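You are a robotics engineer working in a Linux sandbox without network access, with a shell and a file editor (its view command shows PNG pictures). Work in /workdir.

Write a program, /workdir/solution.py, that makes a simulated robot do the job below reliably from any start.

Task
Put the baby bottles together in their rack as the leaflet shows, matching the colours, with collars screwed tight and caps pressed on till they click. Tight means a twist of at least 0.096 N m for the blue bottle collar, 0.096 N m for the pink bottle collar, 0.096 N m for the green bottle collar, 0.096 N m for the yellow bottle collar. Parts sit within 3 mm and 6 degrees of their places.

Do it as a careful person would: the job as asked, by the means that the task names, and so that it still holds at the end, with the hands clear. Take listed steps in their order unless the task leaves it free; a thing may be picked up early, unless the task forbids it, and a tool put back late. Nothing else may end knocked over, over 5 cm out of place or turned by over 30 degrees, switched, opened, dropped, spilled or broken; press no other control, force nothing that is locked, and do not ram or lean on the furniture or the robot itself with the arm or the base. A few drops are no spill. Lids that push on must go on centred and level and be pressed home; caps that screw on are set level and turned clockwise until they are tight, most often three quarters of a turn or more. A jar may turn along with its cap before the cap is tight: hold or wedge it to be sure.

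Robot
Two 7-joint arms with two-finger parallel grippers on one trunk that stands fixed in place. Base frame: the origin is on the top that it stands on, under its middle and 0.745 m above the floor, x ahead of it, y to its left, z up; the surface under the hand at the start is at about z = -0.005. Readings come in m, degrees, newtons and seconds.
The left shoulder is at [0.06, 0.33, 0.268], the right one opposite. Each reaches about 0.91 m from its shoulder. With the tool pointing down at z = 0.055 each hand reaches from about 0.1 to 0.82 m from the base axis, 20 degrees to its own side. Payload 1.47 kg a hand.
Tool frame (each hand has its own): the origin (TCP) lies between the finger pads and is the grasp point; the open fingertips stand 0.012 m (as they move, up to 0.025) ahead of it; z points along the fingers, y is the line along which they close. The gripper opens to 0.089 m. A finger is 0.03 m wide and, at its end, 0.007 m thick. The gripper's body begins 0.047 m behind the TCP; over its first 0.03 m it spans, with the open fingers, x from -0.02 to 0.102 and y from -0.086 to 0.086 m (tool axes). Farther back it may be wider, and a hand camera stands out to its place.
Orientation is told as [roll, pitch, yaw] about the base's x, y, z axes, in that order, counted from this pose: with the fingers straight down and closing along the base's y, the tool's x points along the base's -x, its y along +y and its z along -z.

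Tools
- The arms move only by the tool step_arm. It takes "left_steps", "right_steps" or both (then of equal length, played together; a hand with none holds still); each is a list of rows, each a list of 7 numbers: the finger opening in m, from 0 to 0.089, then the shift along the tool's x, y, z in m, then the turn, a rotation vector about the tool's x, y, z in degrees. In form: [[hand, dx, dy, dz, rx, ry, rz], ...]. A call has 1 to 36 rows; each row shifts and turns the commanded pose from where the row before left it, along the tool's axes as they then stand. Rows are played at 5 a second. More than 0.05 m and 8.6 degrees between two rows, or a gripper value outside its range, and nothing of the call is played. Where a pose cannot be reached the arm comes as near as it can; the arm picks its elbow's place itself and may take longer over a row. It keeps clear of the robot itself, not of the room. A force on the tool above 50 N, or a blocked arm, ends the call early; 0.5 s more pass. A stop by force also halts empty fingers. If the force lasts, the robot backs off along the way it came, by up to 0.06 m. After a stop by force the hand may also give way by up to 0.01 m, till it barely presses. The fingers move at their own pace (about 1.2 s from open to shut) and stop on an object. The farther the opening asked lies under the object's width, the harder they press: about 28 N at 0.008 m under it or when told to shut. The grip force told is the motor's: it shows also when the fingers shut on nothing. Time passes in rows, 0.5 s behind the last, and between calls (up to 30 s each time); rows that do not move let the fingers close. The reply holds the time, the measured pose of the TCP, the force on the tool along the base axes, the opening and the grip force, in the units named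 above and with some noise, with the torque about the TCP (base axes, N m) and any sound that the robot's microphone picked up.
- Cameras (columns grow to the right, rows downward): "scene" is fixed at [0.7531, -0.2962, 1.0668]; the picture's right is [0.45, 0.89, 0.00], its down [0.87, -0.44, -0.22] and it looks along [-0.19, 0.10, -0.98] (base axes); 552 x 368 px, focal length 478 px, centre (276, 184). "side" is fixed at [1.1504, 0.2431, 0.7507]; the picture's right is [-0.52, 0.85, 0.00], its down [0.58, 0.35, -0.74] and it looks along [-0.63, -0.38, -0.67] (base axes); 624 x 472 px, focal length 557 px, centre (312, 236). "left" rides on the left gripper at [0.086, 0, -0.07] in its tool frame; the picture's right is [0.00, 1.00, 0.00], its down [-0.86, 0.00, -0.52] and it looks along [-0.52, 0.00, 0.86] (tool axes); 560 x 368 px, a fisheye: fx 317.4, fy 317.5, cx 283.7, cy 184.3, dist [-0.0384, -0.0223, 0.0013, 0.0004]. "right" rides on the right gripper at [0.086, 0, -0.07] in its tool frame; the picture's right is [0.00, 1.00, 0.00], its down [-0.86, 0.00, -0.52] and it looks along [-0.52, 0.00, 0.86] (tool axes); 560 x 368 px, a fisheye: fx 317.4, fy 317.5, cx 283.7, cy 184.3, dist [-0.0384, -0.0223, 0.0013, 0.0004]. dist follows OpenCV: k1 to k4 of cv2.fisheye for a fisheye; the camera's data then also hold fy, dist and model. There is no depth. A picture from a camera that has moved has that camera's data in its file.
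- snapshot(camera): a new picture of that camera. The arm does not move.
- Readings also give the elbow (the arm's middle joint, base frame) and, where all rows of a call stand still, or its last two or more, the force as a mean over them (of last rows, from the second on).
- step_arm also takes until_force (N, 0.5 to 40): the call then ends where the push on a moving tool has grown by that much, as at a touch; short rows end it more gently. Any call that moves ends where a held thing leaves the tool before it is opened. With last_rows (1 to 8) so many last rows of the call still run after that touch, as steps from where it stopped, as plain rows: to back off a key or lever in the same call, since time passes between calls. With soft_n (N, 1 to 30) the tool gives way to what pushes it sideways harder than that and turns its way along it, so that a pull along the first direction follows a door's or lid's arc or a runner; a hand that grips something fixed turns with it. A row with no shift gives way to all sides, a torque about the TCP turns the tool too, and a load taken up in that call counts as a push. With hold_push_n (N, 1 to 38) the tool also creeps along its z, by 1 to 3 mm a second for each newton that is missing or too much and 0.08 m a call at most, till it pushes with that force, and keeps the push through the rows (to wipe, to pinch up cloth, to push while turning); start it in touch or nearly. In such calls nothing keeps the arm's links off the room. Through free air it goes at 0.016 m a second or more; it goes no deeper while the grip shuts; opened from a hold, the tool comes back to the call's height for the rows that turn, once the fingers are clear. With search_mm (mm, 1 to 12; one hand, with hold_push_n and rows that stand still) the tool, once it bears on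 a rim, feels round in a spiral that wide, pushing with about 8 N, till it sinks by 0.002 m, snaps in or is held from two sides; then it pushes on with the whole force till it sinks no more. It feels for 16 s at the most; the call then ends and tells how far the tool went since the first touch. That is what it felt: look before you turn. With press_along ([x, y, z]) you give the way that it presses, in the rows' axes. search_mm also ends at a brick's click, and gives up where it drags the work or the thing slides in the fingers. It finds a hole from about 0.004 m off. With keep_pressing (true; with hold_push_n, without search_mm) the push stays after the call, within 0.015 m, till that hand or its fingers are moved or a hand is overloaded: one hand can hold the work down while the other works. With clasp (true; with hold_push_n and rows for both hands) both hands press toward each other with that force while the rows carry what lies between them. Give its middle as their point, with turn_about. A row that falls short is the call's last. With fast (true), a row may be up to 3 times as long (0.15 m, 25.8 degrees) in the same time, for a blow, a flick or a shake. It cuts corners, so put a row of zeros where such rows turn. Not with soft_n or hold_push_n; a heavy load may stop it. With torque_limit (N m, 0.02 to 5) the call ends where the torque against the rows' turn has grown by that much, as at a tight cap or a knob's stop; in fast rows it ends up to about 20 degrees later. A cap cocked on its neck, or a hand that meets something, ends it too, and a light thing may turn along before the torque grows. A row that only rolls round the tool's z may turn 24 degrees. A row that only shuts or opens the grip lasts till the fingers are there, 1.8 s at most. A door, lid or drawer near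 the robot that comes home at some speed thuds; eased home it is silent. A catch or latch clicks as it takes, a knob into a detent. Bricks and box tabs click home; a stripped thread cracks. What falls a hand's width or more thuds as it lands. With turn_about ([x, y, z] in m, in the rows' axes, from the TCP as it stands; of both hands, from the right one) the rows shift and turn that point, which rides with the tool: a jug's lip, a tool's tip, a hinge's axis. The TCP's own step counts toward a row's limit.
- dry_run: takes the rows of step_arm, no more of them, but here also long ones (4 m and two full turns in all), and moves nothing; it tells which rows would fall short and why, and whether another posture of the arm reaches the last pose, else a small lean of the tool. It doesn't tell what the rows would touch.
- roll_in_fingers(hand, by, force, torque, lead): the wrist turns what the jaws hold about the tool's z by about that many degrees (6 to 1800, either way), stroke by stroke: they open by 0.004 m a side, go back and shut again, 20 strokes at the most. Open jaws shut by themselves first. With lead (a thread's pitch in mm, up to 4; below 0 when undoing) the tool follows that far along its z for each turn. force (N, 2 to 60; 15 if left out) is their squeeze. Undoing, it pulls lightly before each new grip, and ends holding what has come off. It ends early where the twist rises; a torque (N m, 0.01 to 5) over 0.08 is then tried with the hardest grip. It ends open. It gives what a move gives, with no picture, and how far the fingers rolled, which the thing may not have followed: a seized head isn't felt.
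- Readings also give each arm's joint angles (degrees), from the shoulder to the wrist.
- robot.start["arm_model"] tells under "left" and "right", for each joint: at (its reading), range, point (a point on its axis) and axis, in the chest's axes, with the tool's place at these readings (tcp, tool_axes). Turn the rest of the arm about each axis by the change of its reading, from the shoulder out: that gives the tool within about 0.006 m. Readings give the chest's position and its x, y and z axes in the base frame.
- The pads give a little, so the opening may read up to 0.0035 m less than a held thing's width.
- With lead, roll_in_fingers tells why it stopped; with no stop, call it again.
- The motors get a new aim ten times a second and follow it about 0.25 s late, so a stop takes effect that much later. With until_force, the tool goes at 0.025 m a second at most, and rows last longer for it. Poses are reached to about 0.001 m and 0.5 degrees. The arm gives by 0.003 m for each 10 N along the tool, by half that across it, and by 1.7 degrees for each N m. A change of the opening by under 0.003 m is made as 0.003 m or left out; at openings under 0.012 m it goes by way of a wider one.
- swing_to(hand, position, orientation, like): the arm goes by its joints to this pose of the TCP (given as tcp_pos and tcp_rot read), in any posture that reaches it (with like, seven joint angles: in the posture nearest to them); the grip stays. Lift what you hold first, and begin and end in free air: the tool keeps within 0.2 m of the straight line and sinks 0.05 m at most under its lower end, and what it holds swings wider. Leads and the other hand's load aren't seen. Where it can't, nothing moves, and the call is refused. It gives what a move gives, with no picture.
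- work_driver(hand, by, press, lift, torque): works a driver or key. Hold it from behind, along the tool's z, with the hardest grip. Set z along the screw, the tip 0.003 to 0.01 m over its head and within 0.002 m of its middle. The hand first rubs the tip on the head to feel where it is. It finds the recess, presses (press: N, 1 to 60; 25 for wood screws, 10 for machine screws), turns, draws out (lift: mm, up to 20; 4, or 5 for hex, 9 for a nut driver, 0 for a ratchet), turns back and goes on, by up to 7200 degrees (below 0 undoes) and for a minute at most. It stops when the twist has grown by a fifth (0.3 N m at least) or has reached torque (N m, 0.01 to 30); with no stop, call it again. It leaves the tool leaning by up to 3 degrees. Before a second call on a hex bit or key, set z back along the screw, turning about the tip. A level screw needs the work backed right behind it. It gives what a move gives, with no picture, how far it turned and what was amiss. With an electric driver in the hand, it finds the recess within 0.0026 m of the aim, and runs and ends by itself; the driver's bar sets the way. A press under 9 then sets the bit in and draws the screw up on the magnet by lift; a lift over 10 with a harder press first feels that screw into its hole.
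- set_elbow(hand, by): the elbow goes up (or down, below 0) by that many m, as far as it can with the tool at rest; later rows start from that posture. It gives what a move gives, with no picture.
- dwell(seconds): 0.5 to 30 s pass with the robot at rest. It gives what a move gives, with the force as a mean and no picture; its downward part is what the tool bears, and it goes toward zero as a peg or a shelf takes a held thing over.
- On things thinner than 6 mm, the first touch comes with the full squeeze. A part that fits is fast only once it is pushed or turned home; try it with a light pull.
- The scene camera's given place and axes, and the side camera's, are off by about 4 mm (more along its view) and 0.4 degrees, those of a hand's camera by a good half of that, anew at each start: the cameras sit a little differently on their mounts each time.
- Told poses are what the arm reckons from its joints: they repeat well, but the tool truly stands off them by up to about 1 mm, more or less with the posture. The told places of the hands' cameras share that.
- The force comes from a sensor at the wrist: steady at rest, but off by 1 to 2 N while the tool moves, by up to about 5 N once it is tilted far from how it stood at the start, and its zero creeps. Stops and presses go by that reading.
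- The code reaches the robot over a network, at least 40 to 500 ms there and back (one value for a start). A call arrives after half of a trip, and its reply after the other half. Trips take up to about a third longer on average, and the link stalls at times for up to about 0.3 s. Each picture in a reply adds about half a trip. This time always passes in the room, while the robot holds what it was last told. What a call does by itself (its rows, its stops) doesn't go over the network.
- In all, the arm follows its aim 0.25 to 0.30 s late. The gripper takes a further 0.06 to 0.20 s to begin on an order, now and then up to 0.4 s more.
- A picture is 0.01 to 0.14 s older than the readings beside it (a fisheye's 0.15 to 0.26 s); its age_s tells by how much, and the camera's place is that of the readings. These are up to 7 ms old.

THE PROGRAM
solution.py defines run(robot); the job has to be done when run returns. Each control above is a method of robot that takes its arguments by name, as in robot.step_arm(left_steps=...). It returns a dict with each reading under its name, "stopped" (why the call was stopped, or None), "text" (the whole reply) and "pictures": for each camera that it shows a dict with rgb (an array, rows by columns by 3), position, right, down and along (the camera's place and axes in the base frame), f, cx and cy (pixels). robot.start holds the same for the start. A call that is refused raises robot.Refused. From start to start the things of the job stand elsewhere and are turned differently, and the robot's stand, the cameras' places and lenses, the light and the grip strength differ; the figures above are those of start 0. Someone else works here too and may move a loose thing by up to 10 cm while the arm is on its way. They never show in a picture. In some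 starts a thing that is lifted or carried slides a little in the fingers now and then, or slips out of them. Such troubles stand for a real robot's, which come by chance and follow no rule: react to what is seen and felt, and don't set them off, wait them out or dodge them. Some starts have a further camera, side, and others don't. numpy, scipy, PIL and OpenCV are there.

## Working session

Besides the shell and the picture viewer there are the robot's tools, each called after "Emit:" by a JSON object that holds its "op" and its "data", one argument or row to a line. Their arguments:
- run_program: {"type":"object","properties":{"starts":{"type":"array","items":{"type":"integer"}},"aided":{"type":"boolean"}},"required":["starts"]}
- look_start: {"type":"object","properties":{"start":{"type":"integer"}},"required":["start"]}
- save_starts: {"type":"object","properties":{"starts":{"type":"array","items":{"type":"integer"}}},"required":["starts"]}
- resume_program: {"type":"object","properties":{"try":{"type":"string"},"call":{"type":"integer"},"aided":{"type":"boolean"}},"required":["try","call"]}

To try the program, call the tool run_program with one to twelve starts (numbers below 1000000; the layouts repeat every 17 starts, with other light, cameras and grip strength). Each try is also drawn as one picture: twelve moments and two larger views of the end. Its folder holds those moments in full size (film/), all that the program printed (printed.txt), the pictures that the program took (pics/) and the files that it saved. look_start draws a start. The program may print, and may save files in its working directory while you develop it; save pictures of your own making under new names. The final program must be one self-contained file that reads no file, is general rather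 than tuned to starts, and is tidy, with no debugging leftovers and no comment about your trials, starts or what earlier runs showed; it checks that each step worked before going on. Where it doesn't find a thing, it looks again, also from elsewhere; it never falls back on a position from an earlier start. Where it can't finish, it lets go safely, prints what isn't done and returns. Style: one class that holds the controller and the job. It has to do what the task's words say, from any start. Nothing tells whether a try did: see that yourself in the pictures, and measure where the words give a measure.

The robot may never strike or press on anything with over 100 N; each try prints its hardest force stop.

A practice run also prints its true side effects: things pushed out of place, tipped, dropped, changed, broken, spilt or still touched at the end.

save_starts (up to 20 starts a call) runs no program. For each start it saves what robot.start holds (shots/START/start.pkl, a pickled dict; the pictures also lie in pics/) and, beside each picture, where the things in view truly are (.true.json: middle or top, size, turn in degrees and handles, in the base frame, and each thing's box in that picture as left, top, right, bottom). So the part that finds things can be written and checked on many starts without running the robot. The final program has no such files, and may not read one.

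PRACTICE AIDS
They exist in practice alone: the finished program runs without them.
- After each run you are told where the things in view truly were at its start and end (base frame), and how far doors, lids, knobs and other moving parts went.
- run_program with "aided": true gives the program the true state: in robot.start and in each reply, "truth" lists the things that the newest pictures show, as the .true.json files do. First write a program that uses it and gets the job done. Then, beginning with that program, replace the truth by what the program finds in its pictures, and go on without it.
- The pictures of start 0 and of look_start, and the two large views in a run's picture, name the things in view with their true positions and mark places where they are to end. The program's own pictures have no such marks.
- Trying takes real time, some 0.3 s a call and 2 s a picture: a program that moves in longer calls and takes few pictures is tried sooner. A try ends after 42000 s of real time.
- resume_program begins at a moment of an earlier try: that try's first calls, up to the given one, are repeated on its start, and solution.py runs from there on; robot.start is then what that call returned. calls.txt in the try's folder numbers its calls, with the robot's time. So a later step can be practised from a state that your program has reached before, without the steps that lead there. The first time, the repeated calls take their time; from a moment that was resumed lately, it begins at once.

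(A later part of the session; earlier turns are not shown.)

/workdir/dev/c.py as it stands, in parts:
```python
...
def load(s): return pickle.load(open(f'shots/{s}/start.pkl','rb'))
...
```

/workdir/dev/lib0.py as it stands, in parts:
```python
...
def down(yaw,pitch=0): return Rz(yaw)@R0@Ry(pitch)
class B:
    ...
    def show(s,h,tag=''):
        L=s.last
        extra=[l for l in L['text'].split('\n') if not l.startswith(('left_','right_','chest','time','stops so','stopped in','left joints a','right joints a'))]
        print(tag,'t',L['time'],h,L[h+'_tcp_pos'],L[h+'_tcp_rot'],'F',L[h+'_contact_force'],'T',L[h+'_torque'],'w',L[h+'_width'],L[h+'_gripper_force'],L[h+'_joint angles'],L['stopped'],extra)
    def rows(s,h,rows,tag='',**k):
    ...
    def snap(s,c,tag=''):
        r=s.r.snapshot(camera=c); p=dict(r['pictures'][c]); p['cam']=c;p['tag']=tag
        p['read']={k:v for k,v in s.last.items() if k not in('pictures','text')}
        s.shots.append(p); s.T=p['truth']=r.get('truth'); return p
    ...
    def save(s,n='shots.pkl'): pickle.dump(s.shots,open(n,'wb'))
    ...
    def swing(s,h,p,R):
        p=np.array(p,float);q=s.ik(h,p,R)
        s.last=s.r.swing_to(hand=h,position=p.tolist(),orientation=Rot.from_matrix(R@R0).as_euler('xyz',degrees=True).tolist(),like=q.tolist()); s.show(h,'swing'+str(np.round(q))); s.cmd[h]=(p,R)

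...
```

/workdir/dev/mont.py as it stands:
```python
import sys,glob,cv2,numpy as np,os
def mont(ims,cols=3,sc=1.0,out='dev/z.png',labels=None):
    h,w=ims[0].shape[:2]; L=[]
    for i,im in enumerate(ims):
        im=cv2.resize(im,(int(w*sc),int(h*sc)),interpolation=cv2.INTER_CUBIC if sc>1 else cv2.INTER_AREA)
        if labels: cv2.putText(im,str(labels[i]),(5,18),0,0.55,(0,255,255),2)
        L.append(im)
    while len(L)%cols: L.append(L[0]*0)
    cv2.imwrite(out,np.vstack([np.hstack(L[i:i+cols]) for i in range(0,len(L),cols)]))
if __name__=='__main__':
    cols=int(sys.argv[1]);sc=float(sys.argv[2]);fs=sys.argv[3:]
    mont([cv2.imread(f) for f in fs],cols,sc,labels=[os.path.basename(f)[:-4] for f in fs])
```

View /workdir/dev/z.png

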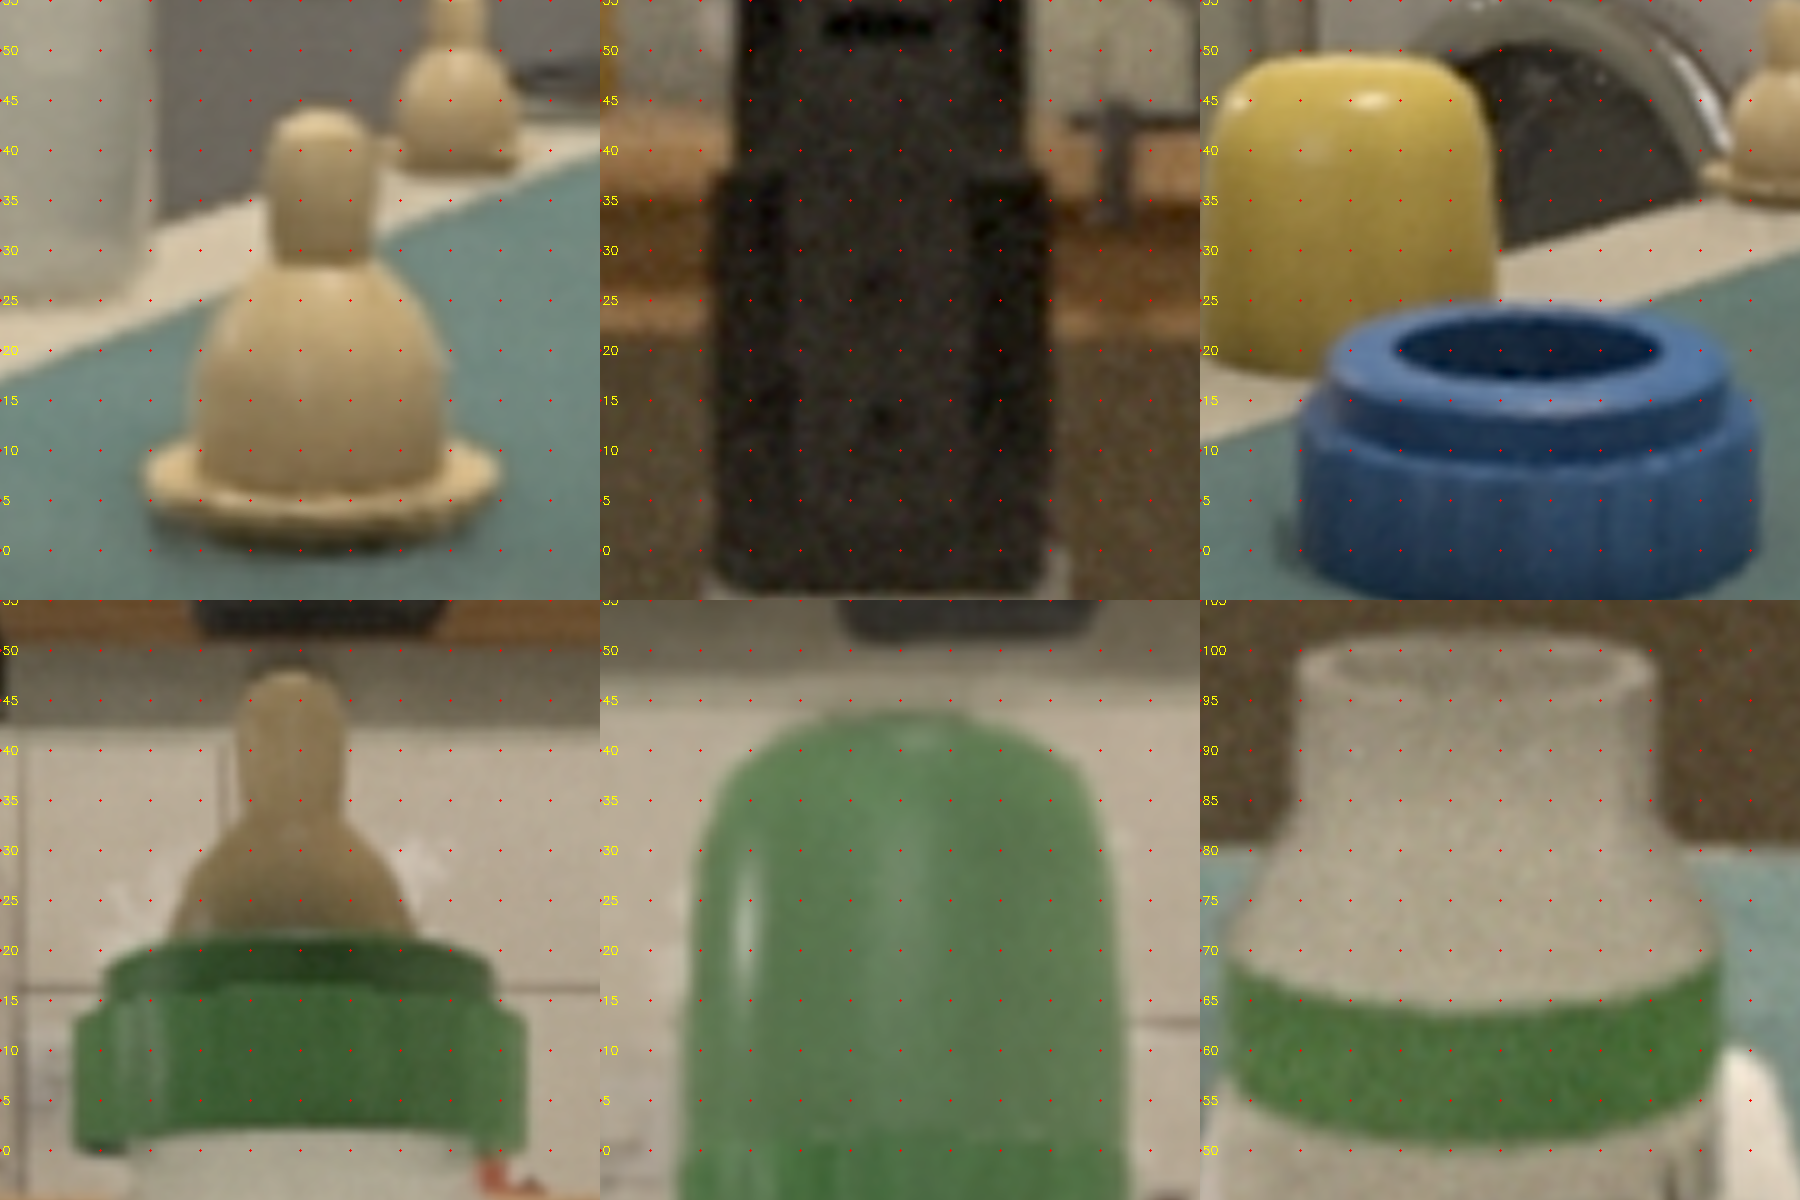

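```bash
mkdir -p /workdir/dev/src; cd /workdir; cat > dev/src/a_geo.py <<'E'
"""Assembles four baby bottles in their rack: bottles, teats, collars, then caps."""
from types import SimpleNamespace as Record

import cv2
import numpy as np
from scipy.spatial.transform import Rotation

X, Y, Z = np.eye(3)
TOOL_DOWN = np.diag([-1.0, 1.0, -1.0])
SIDES = {"left": 1, "right": -1}
OPEN = 0.089
CAMERA_IN_TOOL = np.array([0.086, 0.0, -0.07])

# The rack's holes from the robot's right to its left, as the leaflet shows them.
COLOURS = ("blue", "pink", "green", "yellow")
RACK_HALF = np.array([0.153, 0.036])
RACK_HEIGHT = 0.025
HOLE_PITCH = 0.078
HOLE_RADIUS = 0.026
HOLE_DEPTH = 0.020
MAT_THICKNESS = 0.009

# Outlines of the parts as (radius, height over the foot).
PROFILES = {
    "bottle": np.array([(23, 0), (25, 2.5), (25, 57), (25, 69), (25, 72), (18, 83), (18, 99)]) / 1000,
    "teat": np.array([(13, 0), (13, 4), (17.8, 4.01), (17.8, 6), (12.8, 6.01), (12.8, 13), (11.5, 19), (9, 23),
                      (5.2, 27), (5.8, 36), (5, 40), (3, 42)]) / 1000,
    "collar": np.array([(23.2, 0), (23.2, 13), (20, 13.01), (20, 19)]) / 1000,
    "cap": np.array([(23, 0), (22.2, 20), (21, 30), (18, 37), (10, 41.5), (1, 42)]) / 1000,
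}
BAND = (0.057, 0.069)
NECK_BORE = 0.0148
COLLAR_BORE = 0.0135


def unit(vectors):
    return vectors / np.maximum(np.linalg.norm(vectors, axis=-1, keepdims=True), 1e-12)


def turn(degrees):
    """The rotation matrix of a rotation vector given in degrees."""
    return Rotation.from_rotvec(degrees, degrees=True).as_matrix()


def turn_vector(matrix):
    return Rotation.from_matrix(matrix).as_rotvec(degrees=True)


def angle_between(a, b):
    return np.degrees(np.arccos(np.clip(np.sum(unit(a) * unit(b), axis=-1), -1, 1)))


def axes_along(axis):
    """The smallest rotation that takes z to this axis."""
    hinge = np.cross(Z, axis)
    return turn((unit(hinge) if np.linalg.norm(hinge) > 1e-9 else X) * angle_between(Z, axis))


def tool_axes(yaw, pitch=0.0):
    return turn(Z * yaw) @ TOOL_DOWN @ turn(Y * pitch)


def fingertip(opening):
    """How far the fingertips stand ahead of the TCP; they swing on links 55 mm long."""
    return np.sqrt(0.055 ** 2 - (opening / 2 - 0.009) ** 2) - 0.030


def grid(*axes):
    return np.stack(np.meshgrid(*axes, indexing="ij"), axis=-1).reshape(-1, len(axes))


def finger_blocks(opening):
    """Both fingers as boxes in the tool frame, each given by its x, y and z limits."""
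    tip, inner = fingertip(opening), opening / 2
    steps = ((0.015, 0.0, 0.007, 0.0, 0.022), (0.016, 0.0, 0.012, 0.020, 0.045), (0.017, 0.004, 0.020, 0.038, 0.085),
             (0.012, 0.018, 0.035, 0.048, 0.085))
    return [((-half, half), sorted((side * (inner + near), side * (inner + far))), (tip - back, tip - front))
            for side in (1, -1) for half, near, far, front, back in steps]


def project(view, points):
    local = (points - view.place) @ view.axes
    radius = np.maximum(np.hypot(local[..., 0], local[..., 1]), 1e-12)
    angle = np.arctan2(radius, local[..., 2])
    bounded = np.minimum(angle, 1.3)
    bent = angle * np.polyval([*view.distortion[::-1], 1], bounded ** 2)
    return local[..., :2] * (bent / radius)[..., None] * view.focal + view.centre


def camera_rays(view, pixels):
    """Unit rays through these pixels, in the camera's own axes."""
    flat = (pixels - view.centre) / view.focal
    bent = np.maximum(np.linalg.norm(flat, axis=-1), 1e-12)
    angle = bent
    for _ in range(8):
        angle = bent / np.polyval([*view.distortion[::-1], 1], np.minimum(angle, 1.3) ** 2)
    return np.concatenate([flat * (np.sin(angle) / bent)[..., None], np.cos(angle)[..., None]], axis=-1)


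def at_height(view, pixels, height):
    rays = camera_rays(view, pixels) @ view.axes.T
    return view.place + rays * ((height - view.place[2]) / np.minimum(rays[..., 2:], -1e-3))


def sample(image, pixels):
    """Reads an image at a two-dimensional array of pixel positions; outside it is zero."""
    return cv2.remap(image, pixels.astype(np.float32), None, cv2.INTER_LINEAR)


def mount(view, error):
    """Corrects a view's told place by the camera's mounting error (shift in m, turn in degrees)."""
    view.place = view.told_place + view.told_axes @ error[:3]
    view.axes = view.told_axes @ turn(error[3:])


def make_view(picture, hand, opening):
    axes = np.array([picture["right"], picture["down"], picture["along"]]).T
    view = Record(hand=hand, told_place=np.array(picture["position"]), told_axes=Rotation.from_matrix(axes).as_matrix(),
                  focal=np.array([picture["f"], picture["fy"]]), centre=np.array([picture["cx"], picture["cy"]]),
                  distortion=list(picture["dist"]), tints={}, white=np.ones(3, np.float32),
                  rgb=cv2.GaussianBlur(np.asarray(picture["rgb"], np.float32), (0, 0), 0.6))
    mount(view, np.zeros(6))
    return view
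E
cat > dev/ld.py <<'E'
import pickle,sys,glob,numpy as np,cv2
sys.path.insert(0,'/workdir/dev')
from mont import mont
for f in sorted(glob.glob('/workdir/dev/src/*.py')): exec(compile(open(f).read(),f,'exec'))
np.set_printoptions(precision=4,suppress=True,linewidth=180)
def things(p):
    T=p['truth']; return T['things'] if isinstance(T,dict) else T
def toolpose(p):
    h=p['cam'];r=p['read']; return np.array(r[h+'_tcp_pos']),Rotation.from_euler('xyz',r[h+'_tcp_rot'],degrees=True).as_matrix()@TOOL_DOWN
def canvas(v,k=2): return cv2.resize((255*(np.clip(v.rgb[:,:,::-1],0,255)/255.)**0.75).astype(np.uint8),None,fx=k,fy=k,interpolation=cv2.INTER_CUBIC)
def dots(im,uv,col=(0,0,255),k=2,r=1):
    for u in uv.reshape(-1,2): cv2.circle(im,(int(round((u[0]*k+(k-1)/2)*8)),int(round((u[1]*k+(k-1)/2)*8))),r*8,col,-1,cv2.LINE_AA,3)
E
python3 - <<'E'
exec(open('dev/ld.py').read())
S=pickle.load(open('runs/006_start0/shots.pkl','rb'));S2=pickle.load(open('runs/013_start4/shots.pkl','rb'));S5=pickle.load(open('runs/005_start0/shots.pkl','rb'))
ims=[]
for p in (S2[2],S[4],S[7],S5[6]):
    h=p['cam'];w=p['read'][h+'_width'];v=make_view(p,h,w);t,R=toolpose(p);im=canvas(v)
    print((v.place-t)@R,(R.T@v.axes).T.ravel())
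    for b in finger_blocks(w):
        u=project(v,t+grid(*[np.linspace(*l,4) for l in b])@R.T)
        cv2.polylines(im,[cv2.convexHull((u*2).astype(np.int32))],True,(0,0,255))
    ims.append(im)
mont(ims,2,0.8)
E
```

```text
[ 0.0856  0.0001 -0.0706] [-0.      1.      0.0017 -0.8557  0.0009 -0.5174 -0.5174 -0.0015  0.8557]
[ 0.0857  0.0001 -0.0701] [-0.0005  1.      0.0015 -0.8551  0.0003 -0.5184 -0.5184 -0.0015  0.8551]
[ 0.0857  0.001  -0.0702] [-0.0026  1.     -0.0001 -0.8537 -0.0023 -0.5207 -0.5207 -0.0012  0.8537]
[ 0.0857  0.0001 -0.0706] [-0.0016  1.      0.0008 -0.8557 -0.0009 -0.5174 -0.5174 -0.0016  0.8557]
```

View /workdir/dev/z.png

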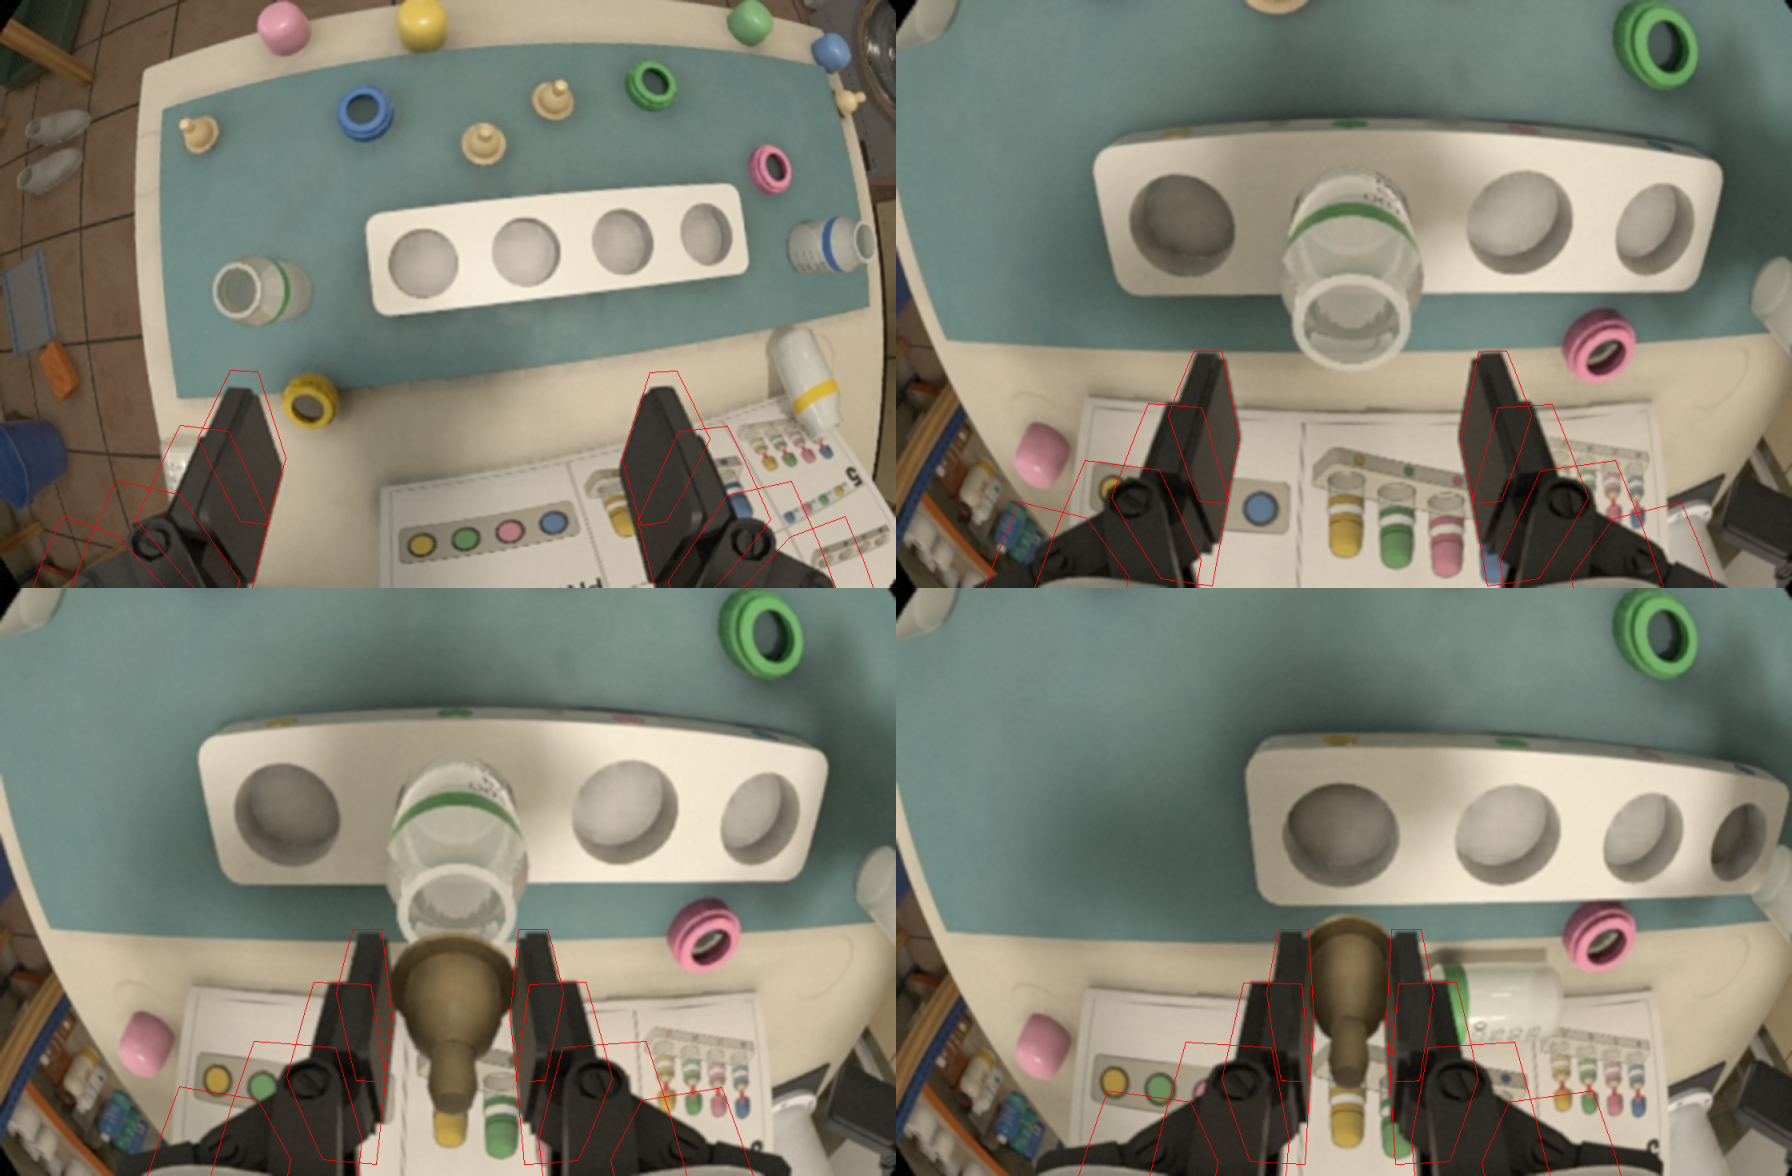

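```bash
cd /workdir; cat > dev/t_rack0.py <<'E'
exec(open('dev/ld.py').read())
from scipy.optimize import least_squares
def hidden(v,p):
    h=p['cam'];w=p['read'][h+'_width'];t,R=toolpose(p)
    m=np.zeros(v.rgb.shape[:2],np.uint8)
    for b in finger_blocks(w):
        cv2.fillConvexPoly(m,cv2.convexHull(project(v,t+grid(*[np.linspace(*l,4) for l in b])@R.T).astype(np.int32)),1)
    v.free=1-cv2.dilate(m,np.ones((15,15))).astype(np.float32)
def coarse(views):
    xs,ys=np.arange(0.2,0.9,0.002),np.arange(-0.6,0.6,0.002)
    P=grid(xs,ys,[0.03]).reshape(len(xs),len(ys),3)
    num=0;den=0
    for v in views:
        u=project(v,P);f=sample(v.free,u);c=sample(v.rgb,u)
        num=num+f*np.clip((c[...,1]+c[...,2]-2*c[...,0])/(c.sum(2)+30)*20+0.5,-1,1);den=den+f
    teal=(num/(den+0.01)).astype(np.float32)
    best=[]
    g=grid(*[np.arange(-90,91)*0.002]*2)
    for yaw in range(-44,45,2):
        l=np.abs(g@turn(Z*yaw)[:2,:2]); d=np.maximum(l[:,1]-0.153,l[:,0]-0.036).reshape(181,181)
        i=(d<0)&(d>-0.01);o=(d>0)&(d<0.012)
        s=cv2.filter2D(teal,-1,(o/o.sum()-i/i.sum()).astype(np.float32))
        k=np.unravel_index(s.argmax(),s.shape);best.append((s[k],xs[k[0]],ys[k[1]],yaw))
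    return max(best)
th=np.linspace(0,2*np.pi,32,endpoint=False);ring=np.stack([np.cos(th),np.sin(th),0*th],1)
def model(x):
    pitch,r,hl,hw=x[4:8]
    P=[Y*pitch*(i-1.5)+r*ring for i in range(4)];N=[-ring]*4
    for s in (1,-1):
        P.append(grid([s*hw],np.linspace(-.14,.14,30),[0]));N.append(np.tile(s*X,(30,1)))
        P.append(grid(np.linspace(-.024,.024,8),[s*hl],[0]));N.append(np.tile(s*Y,(8,1)))
    R=turn(Z*x[3]);return x[:3]+np.concatenate(P)@R.T,np.concatenate(N)@R.T
def edges(v,P,N,rng):
    u=project(v,P);t=project(v,P+1e-4*np.cross(Z,N))-u;n=unit(np.stack([t[:,1],-t[:,0]],1));n*=np.sign(((project(v,P+1e-4*N)-u)*n).sum(1))[:,None]
    o=np.arange(-rng-.75,rng+.76,0.125);Q=u[:,None]+o[None,:,None]*n[:,None]
    S=cv2.remap(v.rgb[...,0],Q.astype(np.float32),None,cv2.INTER_CUBIC);g=S[:,:-12]-S[:,12:];k=g.argmax(1)
    return u+o[6:-6][k][:,None]*n,n,(g.max(1)>6)&(sample(v.free,Q).min(1)>0.9)
for st in (0,4,6):
    S=[p for p in pickle.load(open(f'runs/013_start{st}/shots.pkl','rb')) if p['cam']!='scene']
    V=[make_view(p,p['cam'],0) for p in S]
    for v,p in zip(V,S): hidden(v,p)
    c=coarse(V[1:2]);print(c)
    x=np.r_[c[1],c[2],0.03,c[3],0.078,0.026,0.153,0.036,np.zeros(12)]
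    def setv(x):
        for v in V: mount(v,x[8:14] if v.hand=='left' else x[14:20])
    for rng in (10,8,6,4,3,2,2,2):
        setv(x);E=[edges(v,*model(x),rng) for v in V]
        def res(x):
            setv(x);P=model(x)[0]
            return np.concatenate([((project(v,P)-e)*n).sum(1)[ok] for v,(e,n,ok) in zip(V,E)]+[x[8:]/np.tile([.002]*3+[.25]*3,2)*0.3]+[(x[4:8]-[.078,.026,.153,.036])*(1e4 if rng>5 else 0)])
        r=least_squares(res,x,loss='cauchy',f_scale=rng/5,x_scale='jac');x=r.x
    print(st,x[:8],'\n',x[8:14],x[14:],np.median(abs(r.fun)))
    print([round(float(np.median(abs(((project(v,model(x)[0])-e)*n).sum(1)[ok]))),2) for v,(e,n,ok) in zip(V,E)])
ims=[]
for v in V: im=canvas(v);dots(im,project(v,model(x)[0]));ims.append(im)
mont([ims[i] for i in (1,4,9,12)],2,0.8)
E
python3 dev/t_rack0.py
```

```text
(np.float32(1.3714476), np.float64(0.5120000000000002), np.float64(-0.10999999999999954), -14)
0 [  0.5084  -0.1141   0.0301 -14.6501   0.078    0.0261   0.1577   0.0363] 
 [ 0.0003 -0.0015 -0.0055 -0.319  -0.0273  0.3075] [-0.0016  0.0009 -0.0022  0.0946  0.0152 -0.0241] 0.25223718925988503
[0.49, 0.13, 0.61, 0.35, 0.25, 0.15, 0.27, 0.49, 0.24, 0.13, 0.37, 0.29, 0.15, 0.24]
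(np.float32(1.5989395), np.float64(0.47800000000000026), np.float64(0.032000000000000584), 6)
4 [0.4793 0.0267 0.0258 6.5819 0.0778 0.0261 0.1575 0.0419] 
 [ 0.0008 -0.0036 -0.0019  0.0377  0.182   0.2429] [-0.0005  0.0027  0.0055 -0.1519  0.2065  0.0563] 0.245007770496317
[0.24, 0.14, 0.13, 0.13, 0.13, 0.24, 0.25, 0.27, 0.36, 0.25, 0.48, 0.26, 0.14, 0.24]
(np.float32(1.2487204), np.float64(0.5100000000000002), np.float64(0.034000000000000585), 4)
6 [0.5043 0.0431 0.027  3.9185 0.0778 0.026  0.1574 0.0362] 
 [-0.0011  0.0003  0.0027 -0.21   -0.3636  0.0146] [ 0.0004  0.0002  0.0042 -0.2774 -0.1154 -0.0719] 0.2597252470068673
[0.36, 0.24, 0.23, 0.24, 0.47, 0.23, 0.29, 0.24, 0.37, 0.14, 0.14, 0.75, 0.24, 0.64]
```

View /workdir/dev/z.png

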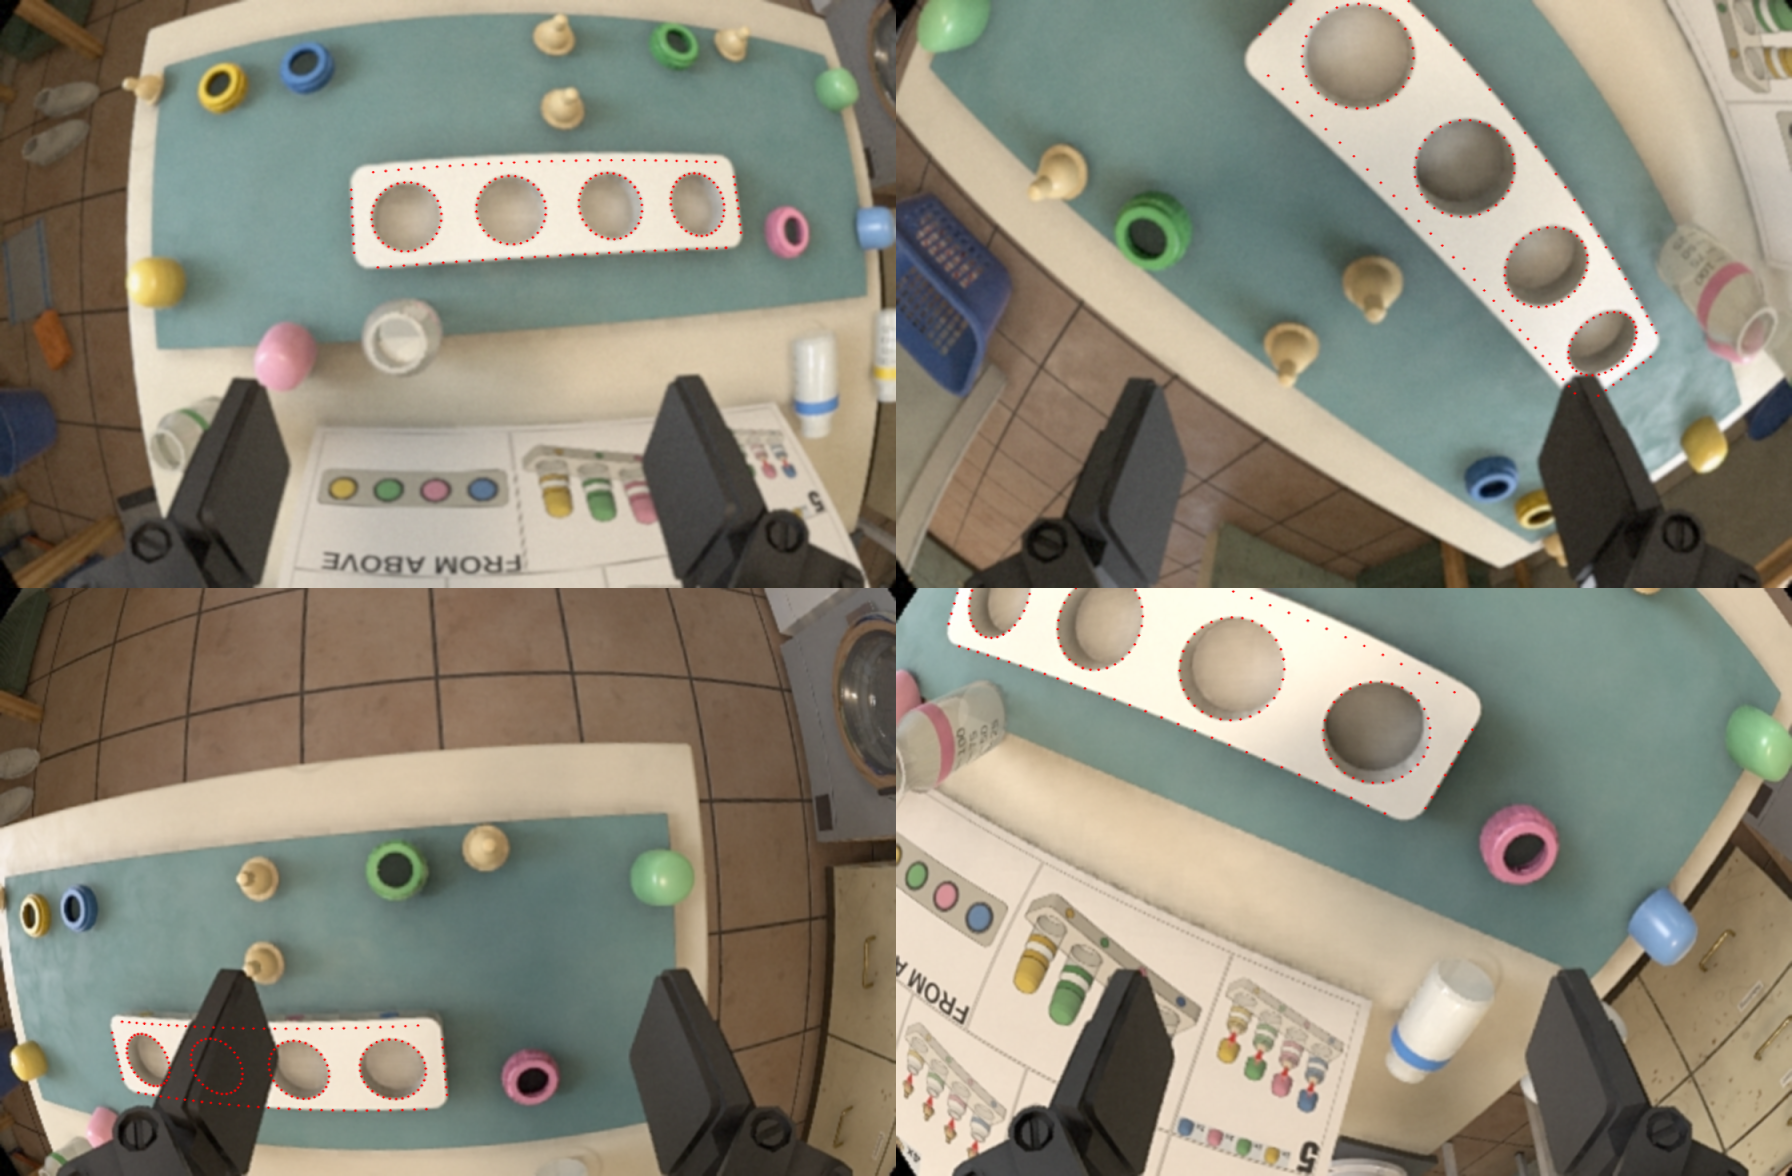

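```bash
cd /workdir; cat dev/src/a_geo.py > solution.py; sed -n '/^def hidden/,/return max(best)/p' dev/t_rack0.py >> solution.py; sed -e 's/^Z=lambda.*//' -e 's/        print(tag,/        print(file=LOG,*(tag,/' -e "s/L\['stopped'\],extra)/L['stopped'],extra))/" dev/lib0.py >> solution.py; cat >> solution.py <<'E'
LOG=open('log.txt','w')
def toolpose(p):
    h=p['cam'];r=p['read']; return np.array(r[h+'_tcp_pos']),Rotation.from_euler('xyz',r[h+'_tcp_rot'],degrees=True).as_matrix()@TOOL_DOWN
def run(robot):
    b=B(robot)
    def look(h,c,yaw,pitch,tag):
        R=down(yaw,pitch); b.swing(h,np.array(c)-R@CAMERA_IN_TOOL,R); b.last=robot.dwell(seconds=0.5); b.show(h,'dwell'); return b.snap(h,tag)
    b.swing('left',[0.38,0.55,0.33],down(200)); b.swing('right',[0.38,-0.55,0.33],down(160))
    p=look('left',[0.44,0.08,0.42],180,31,'survey'); v=make_view(p,'left',0); hidden(v,p); c=coarse([v]); O=np.array([c[1],c[2],0]);R=turn(Z*c[3]);a=c[3]
    for h,s in (('left',1),('right',-1)):
        for x,y in ((-0.12,0.3),(0.14,0.3),(0.14,0.1),(-0.1,0.1)):
            look(h,O+R@[x,s*y,0.40],180+a,31,'survey')
        look(h,O+R@[0.0,s*0.2,0.25],a+180+s*80,-10,'rack')
        look(h,O+R@[0.1,s*0.03,0.26],a+180,0,'rack')
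        look(h,O+R@[0.0,-s*0.14,0.26],a+180-s*100,0,'rack')
        b.swing(h,[0.38,s*0.55,0.33],down(180+s*20))
    b.save(); LOG.close()
E
```

```text
(no output)
```

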